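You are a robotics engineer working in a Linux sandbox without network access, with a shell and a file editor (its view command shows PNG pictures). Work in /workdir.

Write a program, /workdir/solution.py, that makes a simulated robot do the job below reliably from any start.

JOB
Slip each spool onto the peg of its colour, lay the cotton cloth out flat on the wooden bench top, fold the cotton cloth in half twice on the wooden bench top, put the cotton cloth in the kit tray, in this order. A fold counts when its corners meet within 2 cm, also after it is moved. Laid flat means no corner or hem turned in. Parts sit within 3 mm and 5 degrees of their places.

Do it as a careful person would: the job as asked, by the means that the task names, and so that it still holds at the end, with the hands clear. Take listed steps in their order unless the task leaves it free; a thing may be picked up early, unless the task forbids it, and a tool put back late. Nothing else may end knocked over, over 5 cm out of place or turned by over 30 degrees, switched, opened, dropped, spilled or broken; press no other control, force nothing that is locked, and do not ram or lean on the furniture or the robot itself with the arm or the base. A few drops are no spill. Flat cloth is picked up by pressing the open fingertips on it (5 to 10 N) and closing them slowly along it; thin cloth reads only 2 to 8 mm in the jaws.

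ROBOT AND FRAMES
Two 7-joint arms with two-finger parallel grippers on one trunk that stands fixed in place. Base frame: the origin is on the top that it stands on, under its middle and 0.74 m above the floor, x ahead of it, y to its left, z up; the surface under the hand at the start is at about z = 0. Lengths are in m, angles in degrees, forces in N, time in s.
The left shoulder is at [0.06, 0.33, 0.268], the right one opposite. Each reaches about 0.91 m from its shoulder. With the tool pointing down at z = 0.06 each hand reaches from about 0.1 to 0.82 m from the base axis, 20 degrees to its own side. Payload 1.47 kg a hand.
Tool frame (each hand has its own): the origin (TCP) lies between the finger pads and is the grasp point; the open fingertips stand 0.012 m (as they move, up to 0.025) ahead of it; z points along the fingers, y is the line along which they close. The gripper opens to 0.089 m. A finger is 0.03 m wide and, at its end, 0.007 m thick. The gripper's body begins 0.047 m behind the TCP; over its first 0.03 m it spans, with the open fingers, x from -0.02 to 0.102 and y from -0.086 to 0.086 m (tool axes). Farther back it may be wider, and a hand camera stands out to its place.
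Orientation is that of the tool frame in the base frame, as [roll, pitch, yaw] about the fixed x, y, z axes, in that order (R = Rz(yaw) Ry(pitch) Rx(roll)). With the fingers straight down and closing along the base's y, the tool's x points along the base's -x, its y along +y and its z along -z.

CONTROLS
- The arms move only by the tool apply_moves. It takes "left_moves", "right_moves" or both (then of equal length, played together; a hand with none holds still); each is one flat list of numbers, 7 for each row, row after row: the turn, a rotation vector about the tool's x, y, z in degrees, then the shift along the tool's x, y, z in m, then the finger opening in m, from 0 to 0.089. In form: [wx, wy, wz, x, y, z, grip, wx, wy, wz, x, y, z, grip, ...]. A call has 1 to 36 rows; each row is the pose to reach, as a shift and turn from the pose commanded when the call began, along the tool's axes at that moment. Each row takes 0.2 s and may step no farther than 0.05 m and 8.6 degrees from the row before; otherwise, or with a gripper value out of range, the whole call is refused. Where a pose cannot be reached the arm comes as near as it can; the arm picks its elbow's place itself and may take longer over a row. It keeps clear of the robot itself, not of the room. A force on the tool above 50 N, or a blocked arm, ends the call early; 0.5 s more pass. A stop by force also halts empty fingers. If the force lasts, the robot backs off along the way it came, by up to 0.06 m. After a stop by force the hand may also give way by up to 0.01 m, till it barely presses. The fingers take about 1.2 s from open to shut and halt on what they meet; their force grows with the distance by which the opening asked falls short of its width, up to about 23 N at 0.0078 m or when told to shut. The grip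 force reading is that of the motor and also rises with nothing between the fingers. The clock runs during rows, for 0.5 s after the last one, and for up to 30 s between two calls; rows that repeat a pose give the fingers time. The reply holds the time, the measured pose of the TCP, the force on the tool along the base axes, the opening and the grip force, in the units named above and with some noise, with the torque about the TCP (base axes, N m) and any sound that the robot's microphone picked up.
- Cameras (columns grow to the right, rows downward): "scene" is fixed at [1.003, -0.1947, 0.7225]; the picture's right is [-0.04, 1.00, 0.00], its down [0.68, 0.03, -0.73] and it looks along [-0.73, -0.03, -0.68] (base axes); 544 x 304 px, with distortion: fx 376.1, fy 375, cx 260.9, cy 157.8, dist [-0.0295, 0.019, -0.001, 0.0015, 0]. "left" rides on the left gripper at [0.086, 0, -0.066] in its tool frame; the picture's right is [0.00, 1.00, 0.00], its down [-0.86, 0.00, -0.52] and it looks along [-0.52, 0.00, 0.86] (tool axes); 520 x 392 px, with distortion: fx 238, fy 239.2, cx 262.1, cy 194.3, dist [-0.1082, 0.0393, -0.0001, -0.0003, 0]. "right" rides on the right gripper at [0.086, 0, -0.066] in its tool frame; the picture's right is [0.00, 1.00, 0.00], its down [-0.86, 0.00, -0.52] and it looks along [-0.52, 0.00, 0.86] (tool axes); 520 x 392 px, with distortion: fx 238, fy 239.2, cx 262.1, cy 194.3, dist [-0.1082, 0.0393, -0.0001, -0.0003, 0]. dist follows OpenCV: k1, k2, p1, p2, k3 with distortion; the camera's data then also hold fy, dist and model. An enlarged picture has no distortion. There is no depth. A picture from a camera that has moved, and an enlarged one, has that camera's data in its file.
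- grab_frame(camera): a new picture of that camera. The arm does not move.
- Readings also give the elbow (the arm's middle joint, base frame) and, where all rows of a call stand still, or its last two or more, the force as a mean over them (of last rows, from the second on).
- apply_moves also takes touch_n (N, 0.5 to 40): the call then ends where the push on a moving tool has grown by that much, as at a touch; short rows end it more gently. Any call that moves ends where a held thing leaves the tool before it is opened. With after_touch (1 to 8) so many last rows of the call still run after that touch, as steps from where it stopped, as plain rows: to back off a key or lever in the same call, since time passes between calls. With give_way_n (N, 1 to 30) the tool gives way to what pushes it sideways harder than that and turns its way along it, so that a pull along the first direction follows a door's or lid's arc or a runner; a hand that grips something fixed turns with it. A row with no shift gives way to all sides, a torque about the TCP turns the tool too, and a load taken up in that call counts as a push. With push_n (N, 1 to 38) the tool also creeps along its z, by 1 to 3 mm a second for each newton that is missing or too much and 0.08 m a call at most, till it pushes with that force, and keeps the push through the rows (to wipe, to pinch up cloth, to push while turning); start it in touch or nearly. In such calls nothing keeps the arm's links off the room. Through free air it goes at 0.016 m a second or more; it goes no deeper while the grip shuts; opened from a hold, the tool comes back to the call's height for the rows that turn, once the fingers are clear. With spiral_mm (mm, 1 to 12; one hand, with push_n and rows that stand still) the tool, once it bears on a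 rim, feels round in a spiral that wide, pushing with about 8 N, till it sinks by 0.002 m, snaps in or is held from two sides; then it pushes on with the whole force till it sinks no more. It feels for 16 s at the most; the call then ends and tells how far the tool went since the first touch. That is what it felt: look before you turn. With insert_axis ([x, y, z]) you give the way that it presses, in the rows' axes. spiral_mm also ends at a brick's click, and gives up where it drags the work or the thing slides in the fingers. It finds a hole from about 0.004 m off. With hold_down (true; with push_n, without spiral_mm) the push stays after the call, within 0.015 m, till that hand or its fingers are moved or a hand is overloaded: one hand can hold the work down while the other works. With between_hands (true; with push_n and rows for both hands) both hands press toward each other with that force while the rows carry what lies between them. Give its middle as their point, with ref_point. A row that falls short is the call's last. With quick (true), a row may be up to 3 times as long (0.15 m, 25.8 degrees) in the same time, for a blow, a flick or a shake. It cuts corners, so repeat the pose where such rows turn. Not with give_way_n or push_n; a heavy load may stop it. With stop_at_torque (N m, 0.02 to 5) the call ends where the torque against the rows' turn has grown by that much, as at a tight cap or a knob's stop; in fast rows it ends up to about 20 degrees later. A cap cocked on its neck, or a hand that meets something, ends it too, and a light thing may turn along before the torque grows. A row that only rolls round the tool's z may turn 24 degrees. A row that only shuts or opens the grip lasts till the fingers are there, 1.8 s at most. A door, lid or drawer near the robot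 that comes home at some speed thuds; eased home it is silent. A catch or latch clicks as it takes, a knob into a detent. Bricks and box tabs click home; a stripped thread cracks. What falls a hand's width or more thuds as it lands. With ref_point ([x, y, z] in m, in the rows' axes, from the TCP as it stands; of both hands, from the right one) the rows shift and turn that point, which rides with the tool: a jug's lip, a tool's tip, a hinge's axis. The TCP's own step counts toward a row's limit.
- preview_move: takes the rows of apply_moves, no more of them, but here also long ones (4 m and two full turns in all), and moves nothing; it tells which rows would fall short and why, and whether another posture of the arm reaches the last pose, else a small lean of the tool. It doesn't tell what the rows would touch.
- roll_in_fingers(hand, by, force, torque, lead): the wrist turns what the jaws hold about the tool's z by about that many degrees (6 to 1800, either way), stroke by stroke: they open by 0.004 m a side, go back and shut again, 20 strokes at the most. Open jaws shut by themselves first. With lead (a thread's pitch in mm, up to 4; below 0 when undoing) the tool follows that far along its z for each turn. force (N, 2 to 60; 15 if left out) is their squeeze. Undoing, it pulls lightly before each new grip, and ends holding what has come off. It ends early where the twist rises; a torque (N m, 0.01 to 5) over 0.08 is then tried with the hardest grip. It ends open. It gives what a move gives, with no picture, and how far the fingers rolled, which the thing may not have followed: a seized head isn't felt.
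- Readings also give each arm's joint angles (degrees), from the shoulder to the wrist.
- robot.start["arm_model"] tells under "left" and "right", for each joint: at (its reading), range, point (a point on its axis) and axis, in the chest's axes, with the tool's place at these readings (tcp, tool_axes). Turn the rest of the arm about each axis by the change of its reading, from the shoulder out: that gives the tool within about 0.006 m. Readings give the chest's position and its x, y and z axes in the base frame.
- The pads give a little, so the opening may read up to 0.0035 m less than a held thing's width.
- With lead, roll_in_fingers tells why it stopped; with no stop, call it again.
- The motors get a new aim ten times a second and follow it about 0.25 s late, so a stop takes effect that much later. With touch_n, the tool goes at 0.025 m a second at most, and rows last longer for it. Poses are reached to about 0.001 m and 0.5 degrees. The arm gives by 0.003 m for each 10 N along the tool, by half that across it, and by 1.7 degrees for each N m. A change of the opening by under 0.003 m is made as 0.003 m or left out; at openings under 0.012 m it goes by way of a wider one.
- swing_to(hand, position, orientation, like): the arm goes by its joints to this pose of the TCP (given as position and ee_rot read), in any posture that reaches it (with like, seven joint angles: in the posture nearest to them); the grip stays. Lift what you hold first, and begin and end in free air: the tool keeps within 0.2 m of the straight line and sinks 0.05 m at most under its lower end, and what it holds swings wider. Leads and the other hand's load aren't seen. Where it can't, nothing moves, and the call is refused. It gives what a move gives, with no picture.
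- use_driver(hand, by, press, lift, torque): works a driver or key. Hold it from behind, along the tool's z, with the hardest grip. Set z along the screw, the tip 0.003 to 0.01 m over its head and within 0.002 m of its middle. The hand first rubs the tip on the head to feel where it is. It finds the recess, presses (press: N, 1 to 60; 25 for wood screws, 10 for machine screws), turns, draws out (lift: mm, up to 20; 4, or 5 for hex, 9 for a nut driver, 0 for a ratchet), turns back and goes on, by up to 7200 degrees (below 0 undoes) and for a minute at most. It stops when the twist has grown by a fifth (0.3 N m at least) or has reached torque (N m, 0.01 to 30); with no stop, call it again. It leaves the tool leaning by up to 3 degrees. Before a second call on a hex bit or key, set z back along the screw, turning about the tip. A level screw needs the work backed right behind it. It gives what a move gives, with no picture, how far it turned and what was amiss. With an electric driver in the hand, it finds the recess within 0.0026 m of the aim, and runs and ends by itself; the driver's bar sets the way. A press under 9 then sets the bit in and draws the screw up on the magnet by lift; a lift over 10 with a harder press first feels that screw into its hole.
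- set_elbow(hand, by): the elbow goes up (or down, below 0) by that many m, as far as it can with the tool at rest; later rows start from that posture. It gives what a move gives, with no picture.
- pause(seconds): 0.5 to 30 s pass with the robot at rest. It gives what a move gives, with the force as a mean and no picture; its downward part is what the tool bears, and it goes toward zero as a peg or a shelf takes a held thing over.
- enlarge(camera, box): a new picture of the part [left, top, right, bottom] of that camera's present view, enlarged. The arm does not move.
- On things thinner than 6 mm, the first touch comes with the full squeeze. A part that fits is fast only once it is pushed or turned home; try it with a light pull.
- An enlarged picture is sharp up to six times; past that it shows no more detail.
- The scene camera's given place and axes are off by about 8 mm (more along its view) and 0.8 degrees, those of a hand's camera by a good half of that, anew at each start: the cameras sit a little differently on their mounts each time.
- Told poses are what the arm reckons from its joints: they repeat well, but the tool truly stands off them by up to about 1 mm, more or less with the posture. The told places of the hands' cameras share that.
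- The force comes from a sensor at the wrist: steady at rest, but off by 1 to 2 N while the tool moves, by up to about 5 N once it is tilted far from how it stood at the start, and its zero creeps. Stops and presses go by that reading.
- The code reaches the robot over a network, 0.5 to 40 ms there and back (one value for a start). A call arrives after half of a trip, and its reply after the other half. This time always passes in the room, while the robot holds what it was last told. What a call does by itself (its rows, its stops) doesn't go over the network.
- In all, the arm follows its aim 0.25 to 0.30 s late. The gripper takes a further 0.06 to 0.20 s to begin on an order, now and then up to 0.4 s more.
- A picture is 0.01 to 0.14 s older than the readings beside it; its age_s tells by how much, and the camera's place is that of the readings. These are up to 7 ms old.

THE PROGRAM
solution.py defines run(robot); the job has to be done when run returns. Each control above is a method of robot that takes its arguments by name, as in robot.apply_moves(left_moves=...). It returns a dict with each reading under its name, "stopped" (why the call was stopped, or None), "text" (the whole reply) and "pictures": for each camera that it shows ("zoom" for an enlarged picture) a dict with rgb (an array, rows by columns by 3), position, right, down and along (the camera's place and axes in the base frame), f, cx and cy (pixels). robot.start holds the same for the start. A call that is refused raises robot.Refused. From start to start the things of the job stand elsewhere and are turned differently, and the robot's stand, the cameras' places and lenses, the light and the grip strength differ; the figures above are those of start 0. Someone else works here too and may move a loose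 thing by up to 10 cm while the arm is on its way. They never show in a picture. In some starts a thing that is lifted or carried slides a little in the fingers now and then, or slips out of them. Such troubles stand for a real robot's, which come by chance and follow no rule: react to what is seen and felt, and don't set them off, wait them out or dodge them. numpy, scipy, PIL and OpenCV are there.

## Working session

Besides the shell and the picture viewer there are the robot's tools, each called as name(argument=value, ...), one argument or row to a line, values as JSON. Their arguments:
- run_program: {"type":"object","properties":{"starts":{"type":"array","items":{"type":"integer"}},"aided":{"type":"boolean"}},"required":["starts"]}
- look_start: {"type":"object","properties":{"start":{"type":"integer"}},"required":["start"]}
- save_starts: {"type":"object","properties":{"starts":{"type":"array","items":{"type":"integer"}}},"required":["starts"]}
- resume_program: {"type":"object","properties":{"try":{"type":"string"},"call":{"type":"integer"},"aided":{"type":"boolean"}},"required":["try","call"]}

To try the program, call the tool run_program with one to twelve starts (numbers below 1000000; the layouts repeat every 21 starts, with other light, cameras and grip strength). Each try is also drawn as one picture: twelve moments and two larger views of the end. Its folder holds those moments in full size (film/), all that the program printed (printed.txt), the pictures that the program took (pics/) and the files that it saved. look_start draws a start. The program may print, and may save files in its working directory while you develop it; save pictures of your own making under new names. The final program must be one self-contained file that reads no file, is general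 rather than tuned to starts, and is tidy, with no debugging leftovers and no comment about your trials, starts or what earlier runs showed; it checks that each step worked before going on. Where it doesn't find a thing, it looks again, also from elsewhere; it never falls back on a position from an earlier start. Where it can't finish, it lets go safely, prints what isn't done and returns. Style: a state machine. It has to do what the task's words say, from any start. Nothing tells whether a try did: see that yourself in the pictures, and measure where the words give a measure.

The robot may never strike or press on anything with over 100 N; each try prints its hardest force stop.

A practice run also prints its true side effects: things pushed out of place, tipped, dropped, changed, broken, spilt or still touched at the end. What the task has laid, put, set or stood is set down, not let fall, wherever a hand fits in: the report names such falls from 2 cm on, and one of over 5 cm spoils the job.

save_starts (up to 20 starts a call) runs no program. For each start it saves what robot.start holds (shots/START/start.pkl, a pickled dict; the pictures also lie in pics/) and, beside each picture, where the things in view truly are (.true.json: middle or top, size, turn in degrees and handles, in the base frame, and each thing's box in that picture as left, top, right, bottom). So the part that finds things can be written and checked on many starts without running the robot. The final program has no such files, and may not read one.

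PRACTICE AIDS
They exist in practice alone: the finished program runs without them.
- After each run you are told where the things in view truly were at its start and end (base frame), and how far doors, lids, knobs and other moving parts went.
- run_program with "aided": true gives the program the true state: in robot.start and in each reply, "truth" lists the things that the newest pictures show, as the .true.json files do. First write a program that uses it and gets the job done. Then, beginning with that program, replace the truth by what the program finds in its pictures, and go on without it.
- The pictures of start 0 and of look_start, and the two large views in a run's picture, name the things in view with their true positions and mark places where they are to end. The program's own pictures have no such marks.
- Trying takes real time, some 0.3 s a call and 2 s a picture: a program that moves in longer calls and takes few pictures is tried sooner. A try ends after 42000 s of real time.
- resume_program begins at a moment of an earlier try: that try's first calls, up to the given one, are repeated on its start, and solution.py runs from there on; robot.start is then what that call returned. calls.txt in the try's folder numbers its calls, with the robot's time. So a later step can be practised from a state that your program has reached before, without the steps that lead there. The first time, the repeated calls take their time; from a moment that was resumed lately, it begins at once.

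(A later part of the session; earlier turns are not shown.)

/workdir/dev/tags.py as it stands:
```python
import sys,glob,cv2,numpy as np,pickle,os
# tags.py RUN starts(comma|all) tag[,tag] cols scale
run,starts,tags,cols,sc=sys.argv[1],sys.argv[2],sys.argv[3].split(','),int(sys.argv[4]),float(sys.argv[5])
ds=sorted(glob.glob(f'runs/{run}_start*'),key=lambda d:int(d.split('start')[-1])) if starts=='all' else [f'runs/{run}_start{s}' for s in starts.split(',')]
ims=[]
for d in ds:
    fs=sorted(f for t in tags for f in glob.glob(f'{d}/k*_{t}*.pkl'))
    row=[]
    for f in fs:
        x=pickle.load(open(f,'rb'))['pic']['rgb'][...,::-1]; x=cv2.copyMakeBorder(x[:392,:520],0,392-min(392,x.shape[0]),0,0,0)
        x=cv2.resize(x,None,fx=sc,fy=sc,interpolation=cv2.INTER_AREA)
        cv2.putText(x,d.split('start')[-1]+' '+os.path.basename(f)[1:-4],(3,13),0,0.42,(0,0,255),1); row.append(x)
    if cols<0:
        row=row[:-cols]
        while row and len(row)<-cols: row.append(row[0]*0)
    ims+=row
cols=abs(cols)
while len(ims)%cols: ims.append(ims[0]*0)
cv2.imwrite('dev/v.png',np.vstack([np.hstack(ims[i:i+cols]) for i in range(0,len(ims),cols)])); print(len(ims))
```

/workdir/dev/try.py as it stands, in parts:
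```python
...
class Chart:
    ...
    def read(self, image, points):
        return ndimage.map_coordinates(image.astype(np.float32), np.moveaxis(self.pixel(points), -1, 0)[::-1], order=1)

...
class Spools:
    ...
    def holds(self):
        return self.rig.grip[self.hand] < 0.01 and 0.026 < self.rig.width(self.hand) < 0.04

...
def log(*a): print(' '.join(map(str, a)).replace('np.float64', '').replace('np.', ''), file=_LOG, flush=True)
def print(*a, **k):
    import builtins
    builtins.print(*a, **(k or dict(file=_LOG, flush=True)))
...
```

View /workdir/dev/v.png

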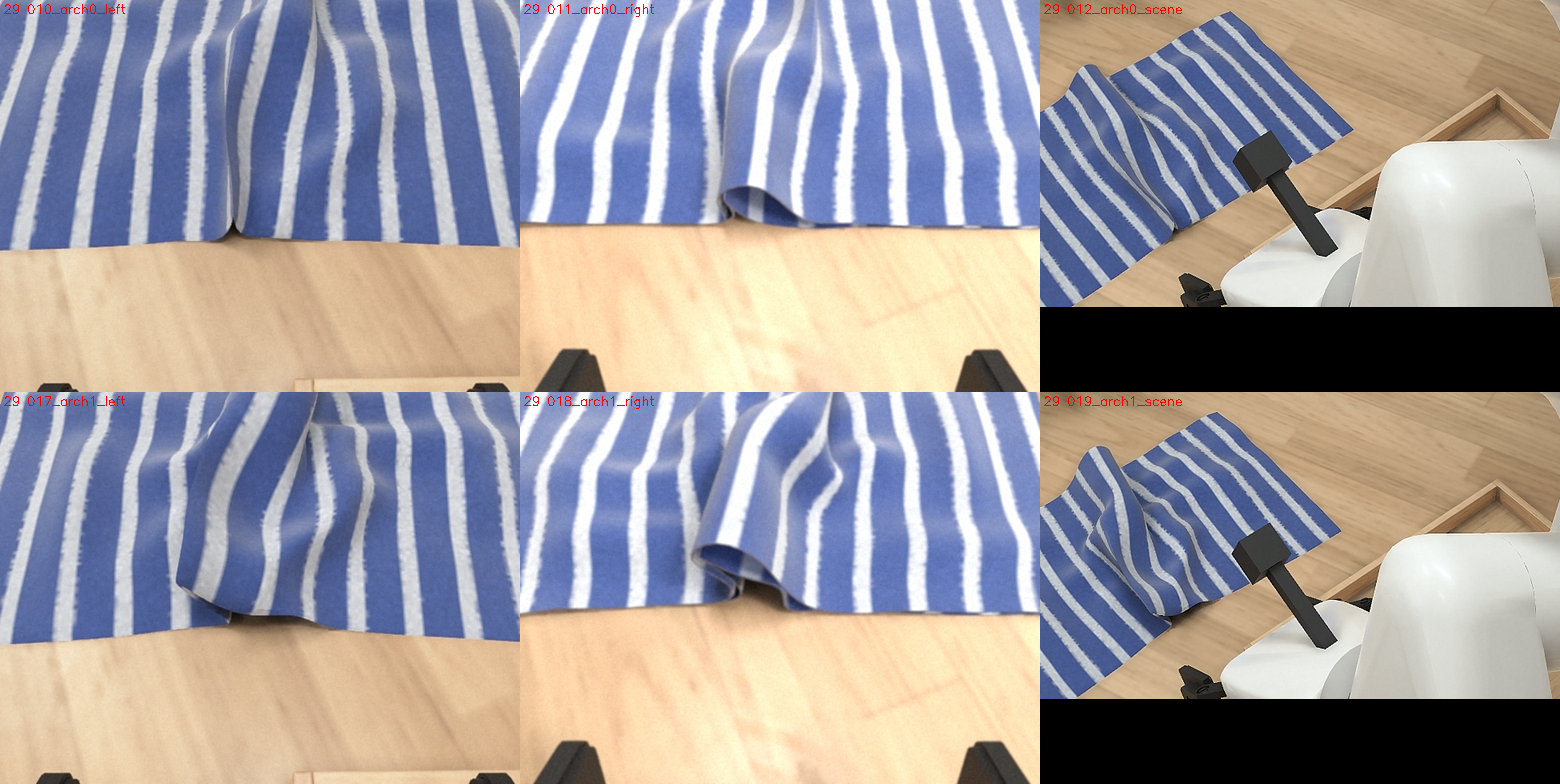

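```bash
cd /workdir
for s in 7 16 23; do echo == $s; grep -n "TRUE inspect[12]\|^SECOND\|^GATHER\|^FIRST\|^STOW" runs/027_start$s/log.txt | cut -c1-200; done; grep -n "TRUE" runs/026_start41/log.txt | tail -5 | cut -c1-200
```

```text
== 7
310:FIRST ([380, -120], 68, (-3.1))
319:TRUE inspect1 call 210 [[187, -127, 3], [515, -261, 2], [512, -254, 1], [188, -128, 2]] open 0.52 top 0.007 spread [8, 354]
337:GATHER ({'left': [400.5, -69.0], 'right': [356.9, -173.2]}, [(0.0034, 28.1), (0.0061, 2.9)])
344:SECOND ([400, -90], 177, 132)
353:TRUE inspect2 call 230 [[464, -168, 1], [484, -166, 4], [482, -161, 2], [483, -165, 1]] open 0.24 top 0.033 spread [4, 20]
363:STOW (82, [379, 195], -132)
369:TRUE inspect2 call 242 [[346, 89, 7], [398, 92, 9], [399, 93, 8], [376, 81, 7]] open 0.27 top 0.041 spread [25, 53]
== 16
209:FIRST ([380, 0], 68, (-3.6))
214:TRUE inspect1 call 151 [[181, -3, 3], [508, -140, 4], [513, -139, 1], [194, -7, 1]] open 0.51 top 0.005 spread [14, 359]
236:GATHER failed ({'left': [400.2, 52.9], 'right': [354.4, -50.4]}, [(0.0698, 0.1), (0.0706, 0.5)])
237:SECOND failed ([381, 7], 68, False)
251:TRUE inspect1 call 172 [[190, -10, 1], [501, -138, 4], [516, -136, 1], [198, -10, 1]] open 0.5 top 0.015 spread [15, 350]
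273:GATHER failed ({'left': [404.0, 53.1], 'right': [356.6, -49.7]}, [(0.0706, 1.6), (0.0706, 0.5)])
274:SECOND failed ([386, 6], 68, False)
288:TRUE inspect1 call 193 [[216, -39, 3], [490, -142, 4], [499, -142, 1], [212, -22, 1]] open 0.48 top 0.032 spread [18, 311]
384:FIRST ([380, 0], 68, (-4.7))
389:TRUE inspect1 call 244 [[182, -1, 1], [511, -139, 1], [511, -137, 2], [186, 0, 2]] open 0.51 top 0.01 spread [4, 357]
407:GATHER ({'left': [400.5, 52.3], 'right': [355.3, -51.3]}, [(0.0035, 10.3), (0.0047, 19.1)])
414:SECOND ([380, 40], 177, 132)
423:TRUE inspect2 call 264 [[460, -27, 2], [461, -48, 1], [456, -51, 1], [454, -24, 1]] open 0.27 top 0.023 spread [7, 27]
433:STOW (48, [447, 335], -109)
439:TRUE inspect2 call 276 [[383, 243, 8], [370, 244, 8], [371, 248, 9], [383, 248, 7]] open 0.25 top 0.033 spread [5, 14]
== 23
270:FIRST ([380, 0], 68, (-3.7))
275:TRUE inspect1 call 181 [[193, -4, 14], [512, -137, 5], [514, -141, 1], [187, -6, 2]] open 0.51 top 0.014 spread [14, 354]
293:GATHER ({'left': [400.4, 52.5], 'right': [359.4, -52.8]}, [(0.004, 28.5), (0.0068, 6.2)])
300:SECOND ([380, 30], 177, 132)
309:TRUE inspect2 call 201 [[444, -40, 1], [461, -36, 7], [464, -44, 1], [461, -43, 1]] open 0.24 top 0.029 spread [9, 20]
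317:STOW failed (False, [460, 351], -5)
330:TRUE inspect2 call 215 [[445, -40, 1], [460, -34, 6], [464, -44, 1], [460, -43, 1]] open 0.24 top 0.03 spread [10, 19]
338:STOW failed (False, [460, 351], -5)
351:TRUE inspect2 call 229 [[445, -41, 1], [458, -36, 6], [464, -46, 1], [460, -44, 1]] open 0.24 top 0.028 spread [10, 20]
359:STOW failed (False, [460, 351], -5)
372:TRUE inspect2 call 243 [[445, -41, 1], [451, -33, 7], [464, -43, 2], [460, -44, 1]] open 0.24 top 0.028 spread [12, 19]
45:TRUE hanging call 25 282,99,11 291,-244,12 306,-253,14 304,98,8 0.1 0.188
50:TRUE fold1 call 27 370,106,1 372,-244,12 373,-250,4 370,101,1 0.5 0.012
79:TRUE hanging call 43 290,-211,20 305,-252,24 300,-236,19 294,-221,16 0.06 0.195
83:TRUE down2 call 44 297,-102,1 308,-104,14 304,-107,5 299,-106,1 0.24 0.023
90:TRUE fold2 call 49 297,-102,1 308,-105,14 304,-107,5 299,-106,1 0.27 0.017
```

```bash
cd /workdir; python3 dev/tags.py 027 7,16,23 inspect2,fold_twice 6 0.5
```

```text
18
```

View /workdir/dev/v.png

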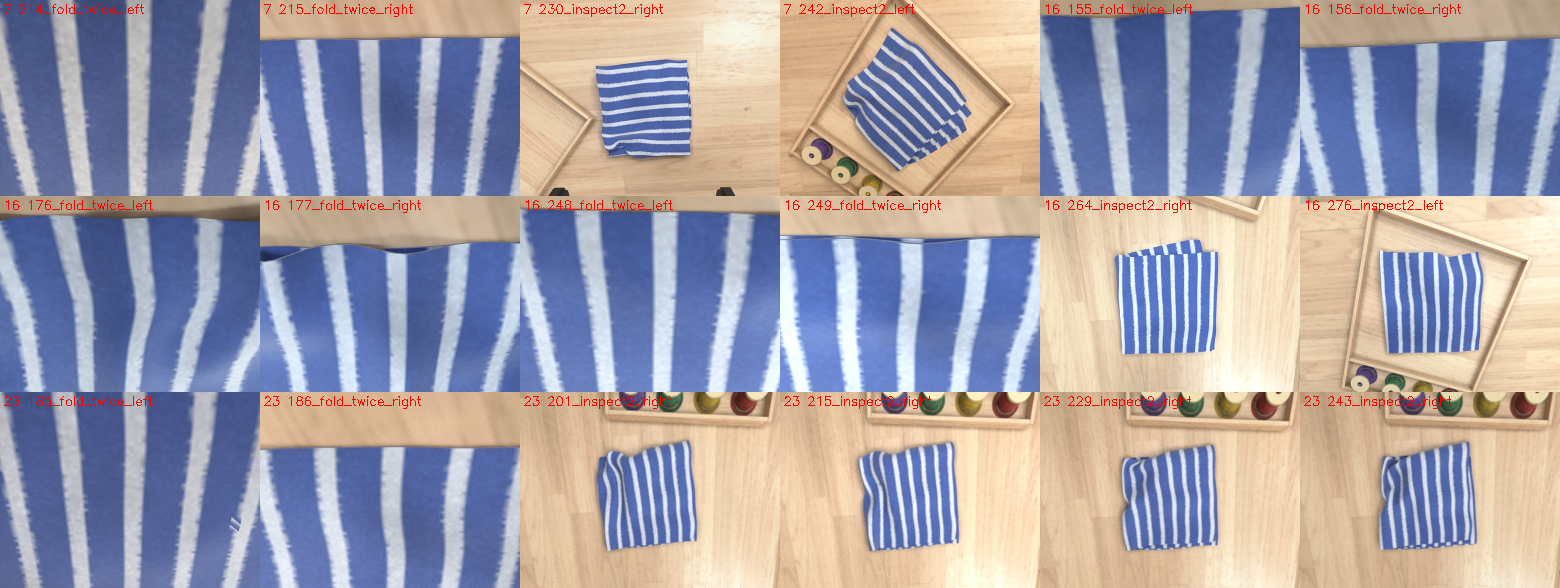

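```bash
cd /workdir; sed -n 1,135p dev/e20.py | grep -v "^ *#" | sed -n 60,135p
```

```text
            for att in range(2):
                lead,rest=ends(s); e=unit(lead[0]-lead[1]); n=perp(e); n*=-s*np.sign(n[0]); spots={}; yaws={}
                for i,h in enumerate(HANDS):
                    q,cl=spot(op+0.005*att,lead[i],-e*SIDE[h],n,0.004*att); y=bearing(e); spots[h]=(q,y); yaws[h]=90
                if not pinch(g,spots,op+0.005*att): break
                unpinch(g,HANDS,op)
            else: raise Trouble('no grip')
            if s<0: lay(g,yc,0.615,0.28,yaws,0.29,mode)
            else: lay(g,yc,0.225,0.555,yaws,0.29,mode)
            for h in HANDS: g.level(h)
            smooth(g,s,sf); show('laid2s')
        show('flat'); op=0.045
        for h in HANDS: g.level(h)
        for att in range(2):
            c=tcorners()[:,:2].copy()
            if type(robot).__name__!='Fake': c[1]=c[0]+c[2]-c[3]
            o=np.argsort(-c[:,1]); mids=[c[o[:2]].mean(0),c[o[2:]].mean(0)]; e=unit(mids[0]-mids[1]); spots={}; yaws={}
            for i,h in enumerate(HANDS):
                q=mids[i]-e*SIDE[h]*0.016; spots[h]=(q,bearing(e)+180); yaws[h]=90
            if not pinch(g,spots,op+0.005*att): break
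            unpinch(g,HANDS,op)
        else: raise Trouble('no grip')
        w=dist(spots['left'][0],spots['right'][0])-0.003; m0=(spots['left'][0]+spots['right'][0])/2; ph0=bearing(spots['left'][0]-spots['right'][0])
        t=towards(0); centre=np.array([0.45,-0.07])
        lay2(g,m0,ph0,centre+t*0.0875,90,t,w,0.155,-20,flip={'left':0,'right':180},splay=0,slope=0.3)
        g.move({h:[dict(grip=0.02),dict(by=[*(t*0.035),0.008],rows=3),dict(z=0.12,lean=(0,0),ease=True)] for h in HANDS})
        d=towards(90); expect(g,[[*(centre-t*0.0875+d*0.175*k),0] for k in (1,-1,-1,1)])
        show('fold1'); c=tcorners(); log('SPREAD fold1',round(1000*max(sorted(dist(a,b) for i,a in enumerate(c) for b in c[:i])[:2])))
        sp=11; mode2=('two','two','two','two','two','two','two','two','kink','kink','one','one')[V]; seed=(0.012,0.022)[V%2]; op2=(0.046,0.052)[V//2%2]-0.004*(V%2); ln=-20; F=7; log('VAR',mode2,seed,op2)
        c=tcorners()[:,:2]; ym=(c[:,1].min()+c[:,1].max())/2; xh=c[:,0].mean(); qh=np.array([xh+(0.018 if mode2=='one' else 0.024),ym]); qc=np.array([xh+0.150,(ym-0.07)/2]); e=d; n=towards(0); fl={'left':0,'right':0}; ph=0
        g.go({h:dict(p=[0.46,-0.08+SIDE[h]*0.17,0.2],lean=(0,0),grip=0.084,ease=True) for h in HANDS})
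        for h in HANDS: g.level(h)
        P=np.array([0.42,-0.20,0.22,ph-8,0,0,0.084]); g.swing('right',P,g.posture('right',P))
        m0=(qc+qh)/2; w=dist(qc,qh); c0=tcorners(); ph=bearing(qc-qh); log('PH',ph,qc,qh); hs=('right',) if mode2=='one' else HANDS
        if mode2=='one': sp=0
        only=lambda ways:{h:ways[h] for h in hs}
        def peek(tag,hs=('right',)):
            for h in hs: pic=zoom(g,h,[172,160,352,300],tag+h[0])
            dd=(tcorners()-c0)[:,:2]; k=notch(pic['rgb']); log('SKIM',tag,(dd@e*1000).round().tolist(),(dd@n*1000).round().tolist(),[(g.width(h),g.squeeze(h)) for h in HANDS],'notch',k); return k
        at=lambda z,grip:only(duo(m0,ph,w,z,key='tip',splay=sp,flip=fl,grip=grip))
        seq=lambda *st:{h:[s[h] for s in st] for h in hs}
        g.go(seq(duo(m0,ph,w+0.03,0.10,splay=sp+3,flip=fl),at(0.024,0.084)))
        for att in range(3):
            g.go(seq(at(0.012,0.084),at(0.006,0.084)))
            g.move({h:[dict(rows=6),dict(grip=0.084-seed-0.006*att)] for h in hs},push_n=F); peek('s')
            g.move(seq(at(0.022,0.080),at(0.026,op2),at(0.026,op2),at(0.014,op2),at(0.006,op2)))
            g.move({h:[dict(rows=6),dict(grip=op2-0.022)] for h in hs},push_n=F)
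            if peek('a',hs)>27 or att==2: break
            g.move({h:[dict(rows=2),dict(grip=op2+seed+0.004,rows=8)] for h in hs},push_n=F); peek('u')
            g.move(seq(at(0.02,op2+seed+0.004),at(0.02,0.084)))
        g.move({h:[dict(z=0.0045-fingertips(np.r_[g.pose(h)[:6],0.0])[2],rows=2),dict(grip=0.0)] for h in hs}); peek('b',hs)
        g.move({h:dict(by=[0,0,0.012],grip=0.0,rows=2) for h in hs}); peek('c')
        for h in HANDS: log('PINCH1',0,0,'w',g.width(h),g.squeeze(h))
        if mode2=='kink':
            g.go({'left':[dict(by=[0,0,-0.008]),dict(grip=0.03,rows=2),dict(by=[0.01,0,0.05]),dict(p=[0.52,0.12,0.2],lean=(0,0),ease=True)]}); hs=('right',); sp=0
        t=towards(90); end=np.array([0.39,0.06]); w-=0.001; top=0.19; kw=dict(splay=sp,flip=fl); zf=0.031
        path=[(0.285,top,0),(0.15,top-0.034,0),(0.10,top-0.058,0.15),(0.045,0.085,0.6),(0.015,zf+0.02,1),(0,zf,1)]; start=end-t*path[0][0]
        g.go(seq(duo(m0,ph,w,top+0.02,step=0.025,ease=True,**kw),duo(start,0,w,top+0.02,step=0.03,ease=True,**kw),duo(start,0,w,top+0.01,ease=True,rows=4,**kw))); show('hanging')
        g.go(seq(*[duo(end-t*s,0,w,hh,t*ln*k,step=0.022,ease=k<0.1,**kw) for s,hh,k in path])); spread('down2')
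        centre=end-t*0.08; expect(g,[[*(centre-towards(0)*0.0875-t*0.0875),0]]*4); h=hs[0]; held=g.pose(h); up=-tool_axes(*held[3:6])[:,2]
        g.move({h:[dict(grip=0.028),dict(by=-tool_axes(*g.pose(h)[3:6])[:,2]*0.04,rows=3),dict(z=0.12,lean=-SIDE[h]*towards(0)*12)] for h in hs})
        g.go({'left':dict(p=[0.46,0.16,0.2],lean=(0,0),ease=True)}); g.go({'right':dict(p=[0.42,-0.32,0.2],lean=(0,0),yaw=-50)}); g.level('left')
        g.go({'left':dict(p=[0.40,centre[1]+0.02,0.30],yaw=180,lean=(12,0),ease=True,grip=0.06)}); zoom(g,'left',[150,80,410,276],'fold2'); spread('fold2')
        if h=='left':
            opr=0.04; g.go({h:[dict(p=held[:3]+up*0.07,yaw=held[3],lean=held[4:6],grip=opr),dict(p=held[:3]+up*0.03)]})
            zt=max(held[2],0.002-fingertips(np.r_[held[:6],opr])[2]); g.go({h:dict(p=[*held[:2],zt],step=0.015)})
            g.move({h:[dict(rows=1),dict(grip=0.0,z=held[2]-0.001,rows=4),dict(rows=2)]})
            g.move({h:dict(by=[0,0,0.015],grip=0.0,rows=2)}); log('PINCH1',0,0,'w',g.width(h),g.squeeze(h))
            t=towards(60); end=np.array([0.49,0.10]); y=held[3]+15; P=lambda s,z:[*(end-t*s),z]
            g.go({h:[dict(p=P(0.2,0.29),yaw=y,lean=(0,0),step=0.03,ease=True),dict(p=P(0.36,0.28),step=0.03,ease=True),dict(rows=4)]}); spread('hangC')
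            g.go({h:[dict(p=P(s,z),lean=-20*k*t,step=0.025,ease=k<0.1) for s,z,k in ((0.36,0.262,0),(0.2,0.222,0),(0.09,0.14,0.5),(0.02,0.06,1),(0,0.033,1))]}); spread('down3')
            g.move({h:[dict(grip=0.03,rows=2),dict(by=[0,0,0.03],rows=2),dict(z=0.14,lean=(0,0))]})
            g.go({h:dict(p=[0.42,0.03,0.30],yaw=180,lean=(12,0),ease=True,grip=0.06)}); zoom(g,h,[150,80,410,276],'fold3'); spread('carried')
    except Trouble as e:
        import traceback; log('TROUBLE',e,traceback.format_exc().split('\n')[1])
    log('real',time.time()-Dev.t0)
```

```bash
cd /workdir; for d in $(ls -d runs/026_start* | sort -t t -k3 -n); do echo "== $d $(grep -m1 VAR $d/log.txt | cut -c1-150)"; grep "TRUE\|GRIP\|PINCH\|GATHER" $d/log.txt | tail -5 | cut -c1-130; done; python3 - <<'E'
import glob,re
for d in sorted(glob.glob('/workdir/runs/027_start*')):
    L=open(d+'/log.txt').read().splitlines()
    for i,l in enumerate(L):
        if l.startswith('GATHER'):
            k=i-(6 if 'failed' in l else 2)
            print(d[-7:],'fail' if 'failed' in l else 'ok  ',[re.search(r'w=(\S+) gf=(\S+)',x).groups() for x in L[k:k+2]], 'F',[re.search(r'F=(\[.*?\])',x)[1] for x in L[k-4:k-2]])
E
```

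```text
== runs/026_start20 VAR two 0.012 0.046
PINCH lr 0.045 7 w0 [0.002, 0.0027] [27.4, 3.3] w [0.002, 0.002] [27.7, 28.0]
TRUE hanging call 25 278,107,13 282,-236,13 300,-252,9 301,103,10 0.09 0.188
TRUE fold1 call 27 369,112,2 372,-237,11 368,-249,5 369,105,1 0.5 0.011
PINCH1 0 0 w 0.0083 27.7
PINCH1 0 0 w 0.0032 8.4
== runs/026_start41 VAR two 0.022 0.041999999999999996
PINCH1 0 0 w 0.0041 27.8
TRUE hanging call 43 290,-211,20 305,-252,24 300,-236,19 294,-221,16 0.06 0.195
TRUE down2 call 44 297,-102,1 308,-104,14 304,-107,5 299,-106,1 0.24 0.023
TRUE fold2 call 49 297,-102,1 308,-105,14 304,-107,5 299,-106,1 0.27 0.017
PINCH1 0 0 w 0.0035 9.0
== runs/026_start62 VAR two 0.012 0.052
PINCH lr 0.045 7 w0 [0.0024, 0.002] [9.6, 27.9] w [0.0024, 0.002] [9.8, 28.3]
TRUE hanging call 35 299,107,8 288,-238,12 314,-245,11 309,108,8 0.11 0.187
TRUE fold1 call 37 366,110,1 370,-236,10 370,-243,3 367,111,1 0.5 0.01
PINCH1 0 0 w 0.0 23.2
PINCH1 0 0 w 0.0128 28.1
== runs/026_start83 VAR two 0.022 0.048
PINCH lr 0.045 7 w0 [0.0023, 0.0023] [3.8, 6.9] w [0.0023, 0.0023] [4.0, 6.1]
TRUE hanging call 25 282,108,12 282,-236,13 306,-254,11 307,100,8 0.1 0.189
TRUE fold1 call 27 369,111,1 371,-238,11 370,-252,5 368,101,1 0.51 0.013
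PINCH1 0 0 w 0.0 21.6
PINCH1 0 0 w 0.0136 23.6
== runs/026_start104 VAR two 0.012 0.046
PINCH lr 0.045 7 w0 [0.0024, 0.0021] [8.0, 27.6] w [0.0024, 0.0021] [8.1, 27.3]
TRUE hanging call 25 286,106,11 279,-237,15 309,-254,11 302,103,8 0.11 0.188
TRUE fold1 call 27 368,111,1 373,-239,12 369,-252,3 367,105,1 0.51 0.012
PINCH1 0 0 w 0.0035 9.0
PINCH1 0 0 w 0.0133 26.5
== runs/026_start125 VAR two 0.022 0.041999999999999996
PINCH lr 0.045 7 w0 [0.0024, 0.0024] [5.3, 6.4] w [0.0024, 0.0024] [5.6, 6.4]
TRUE hanging call 25 282,98,11 284,-245,13 299,-252,12 302,96,7 0.08 0.188
TRUE fold1 call 27 369,103,1 373,-246,13 373,-251,6 368,98,1 0.5 0.013
PINCH1 0 0 w 0.0016 28.1
PINCH1 0 0 w 0.0035 28.2
== runs/026_start146 VAR two 0.012 0.052
PINCH lr 0.045 7 w0 [0.0025, 0.0025] [3.0, 6.5] w [0.0025, 0.0025] [2.8, 6.8]
TRUE hanging call 25 286,107,11 284,-237,13 309,-252,11 309,105,10 0.11 0.188
TRUE fold1 call 27 370,110,2 373,-240,12 371,-251,2 370,107,1 0.5 0.012
PINCH1 0 0 w 0.0035 7.3
PINCH1 0 0 w 0.014 24.9
== runs/026_start167 VAR two 0.022 0.048
PINCH1 0 0 w 0.0139 21.5
TRUE hanging call 43 307,-185,20 294,-248,43 425,-236,1 464,-148,1 0.15 0.197
TRUE down2 call 44 314,-105,1 302,-84,11 468,-165,1 469,-62,1 0.31 0.03
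TRUE fold2 call 49 314,-104,1 302,-84,11 468,-166,1 469,-62,1 0.33 0.029
PINCH1 0 0 w 0.0024 22.2
== runs/026_start188 VAR kink 0.012 0.046
PINCH1 0 0 w 0.0047 5.1
PINCH1 0 0 w 0.0043 21.7
TRUE hanging call 44 275,-186,29 260,-237,35 257,-218,27 266,-198,25 0.09 0.197
TRUE down2 call 45 244,-79,1 263,-86,15 252,-89,3 251,-88,2 0.24 0.031
TRUE fold2 call 50 244,-80,1 261,-88,14 251,-90,3 251,-89,2 0.25 0.03
== runs/026_start209 VAR kink 0.022 0.041999999999999996
PINCH1 0 0 w 0.002 9.9
PINCH1 0 0 w 0.004 6.8
TRUE hanging call 44 253,-190,33 291,-295,41 237,-264,42 246,-199,36 0.11 0.196
TRUE down2 call 45 224,-63,1 244,-71,18 240,-83,9 236,-75,2 0.26 0.025
TRUE fold2 call 50 224,-64,1 243,-74,17 240,-83,9 236,-75,2 0.26 0.024
== runs/026_start230 VAR one 0.012 0.052
PINCH1 0 0 w 0.0835 0.1
PINCH1 0 0 w 0.0048 18.3
TRUE hanging call 41 263,-218,24 256,-230,44 257,-222,22 261,-222,23 0.12 0.195
TRUE down2 call 42 290,-86,1 250,-61,10 244,-76,4 276,-89,1 0.24 0.028
TRUE fold2 call 47 289,-87,1 249,-62,11 243,-77,4 275,-89,1 0.25 0.026
== runs/026_start251 VAR one 0.022 0.048
PINCH1 0 0 w 0.0842 0.0
PINCH1 0 0 w 0.0135 23.6
TRUE hanging call 41 282,-228,17 309,-268,41 351,-228,4 343,52,5 0.26 0.194
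TRUE down2 call 42 292,-95,37 316,-86,47 351,-227,2 387,74,1 0.26 0.053
TRUE fold2 call 47 292,-97,34 315,-88,46 351,-227,2 388,73,1 0.26 0.053
start13 fail [('0.0029', '11.2'), ('0.002', '27.7')] F ['[0.2, -0.4, 8.7]', '[-0.4, 0.4, 6.8]']
start13 fail [('0.0128', '26.8'), ('0.0029', '4.2')] F ['[-0.5, -0.5, 6.4]', '[0.2, 0.6, 6.3]']
start13 fail [('0.0123', '25.8'), ('0.0136', '22.9')] F ['[-0.9, -0.5, 7.1]', '[0.8, 0.4, 5.7]']
start13 fail [('0.0024', '27.8'), ('0.0033', '28.3')] F ['[-0.3, -0.1, 6.3]', '[-1.0, 0.0, 8.5]']
start16 fail [('0.002', '8.0'), ('0.002', '28.2')] F ['[1.4, -0.2, 7.6]', '[-0.9, 1.4, 5.4]']
start16 fail [('0.0027', '28.4'), ('0.0023', '10.3')] F ['[1.1, -0.1, 8.2]', '[0.3, 0.3, 7.1]']
start16 ok   [('0.0035', '10.3'), ('0.0047', '19.1')] F ['[-0.1, 0.5, 6.2]', '[1.4, 0.2, 5.7]']
start17 fail [('0.0036', '27.9'), ('0.0024', '4.0')] F ['[0.5, -0.3, 7.7]', '[-0.9, 0.1, 8.2]']
start23 ok   [('0.004', '28.5'), ('0.0068', '6.2')] F ['[-1.2, -1.3, 6.5]', '[0.5, 0.5, 5.7]']
start29 fail [('0.0015', '27.5'), ('0.0019', '28.2')] F ['[0.3, -0.5, 5.9]', '[0.5, 0.2, 5.7]']
_start7 ok   [('0.0034', '28.1'), ('0.0061', '2.9')] F ['[0.5, -0.5, 7.9]', '[-0.4, 0.2, 6.7]']
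```

```bash
cd /workdir; wc -l src/*.py
```

```text
  417 src/a_arms.py
  218 src/b_sight.py
  110 src/c_kit.py
  140 src/d_outline.py
  130 src/e_bench.py
   96 src/f_spools.py
  251 src/g_cloth.py
  220 src/h_folds.py
  109 src/i_job.py
 1691 total
```

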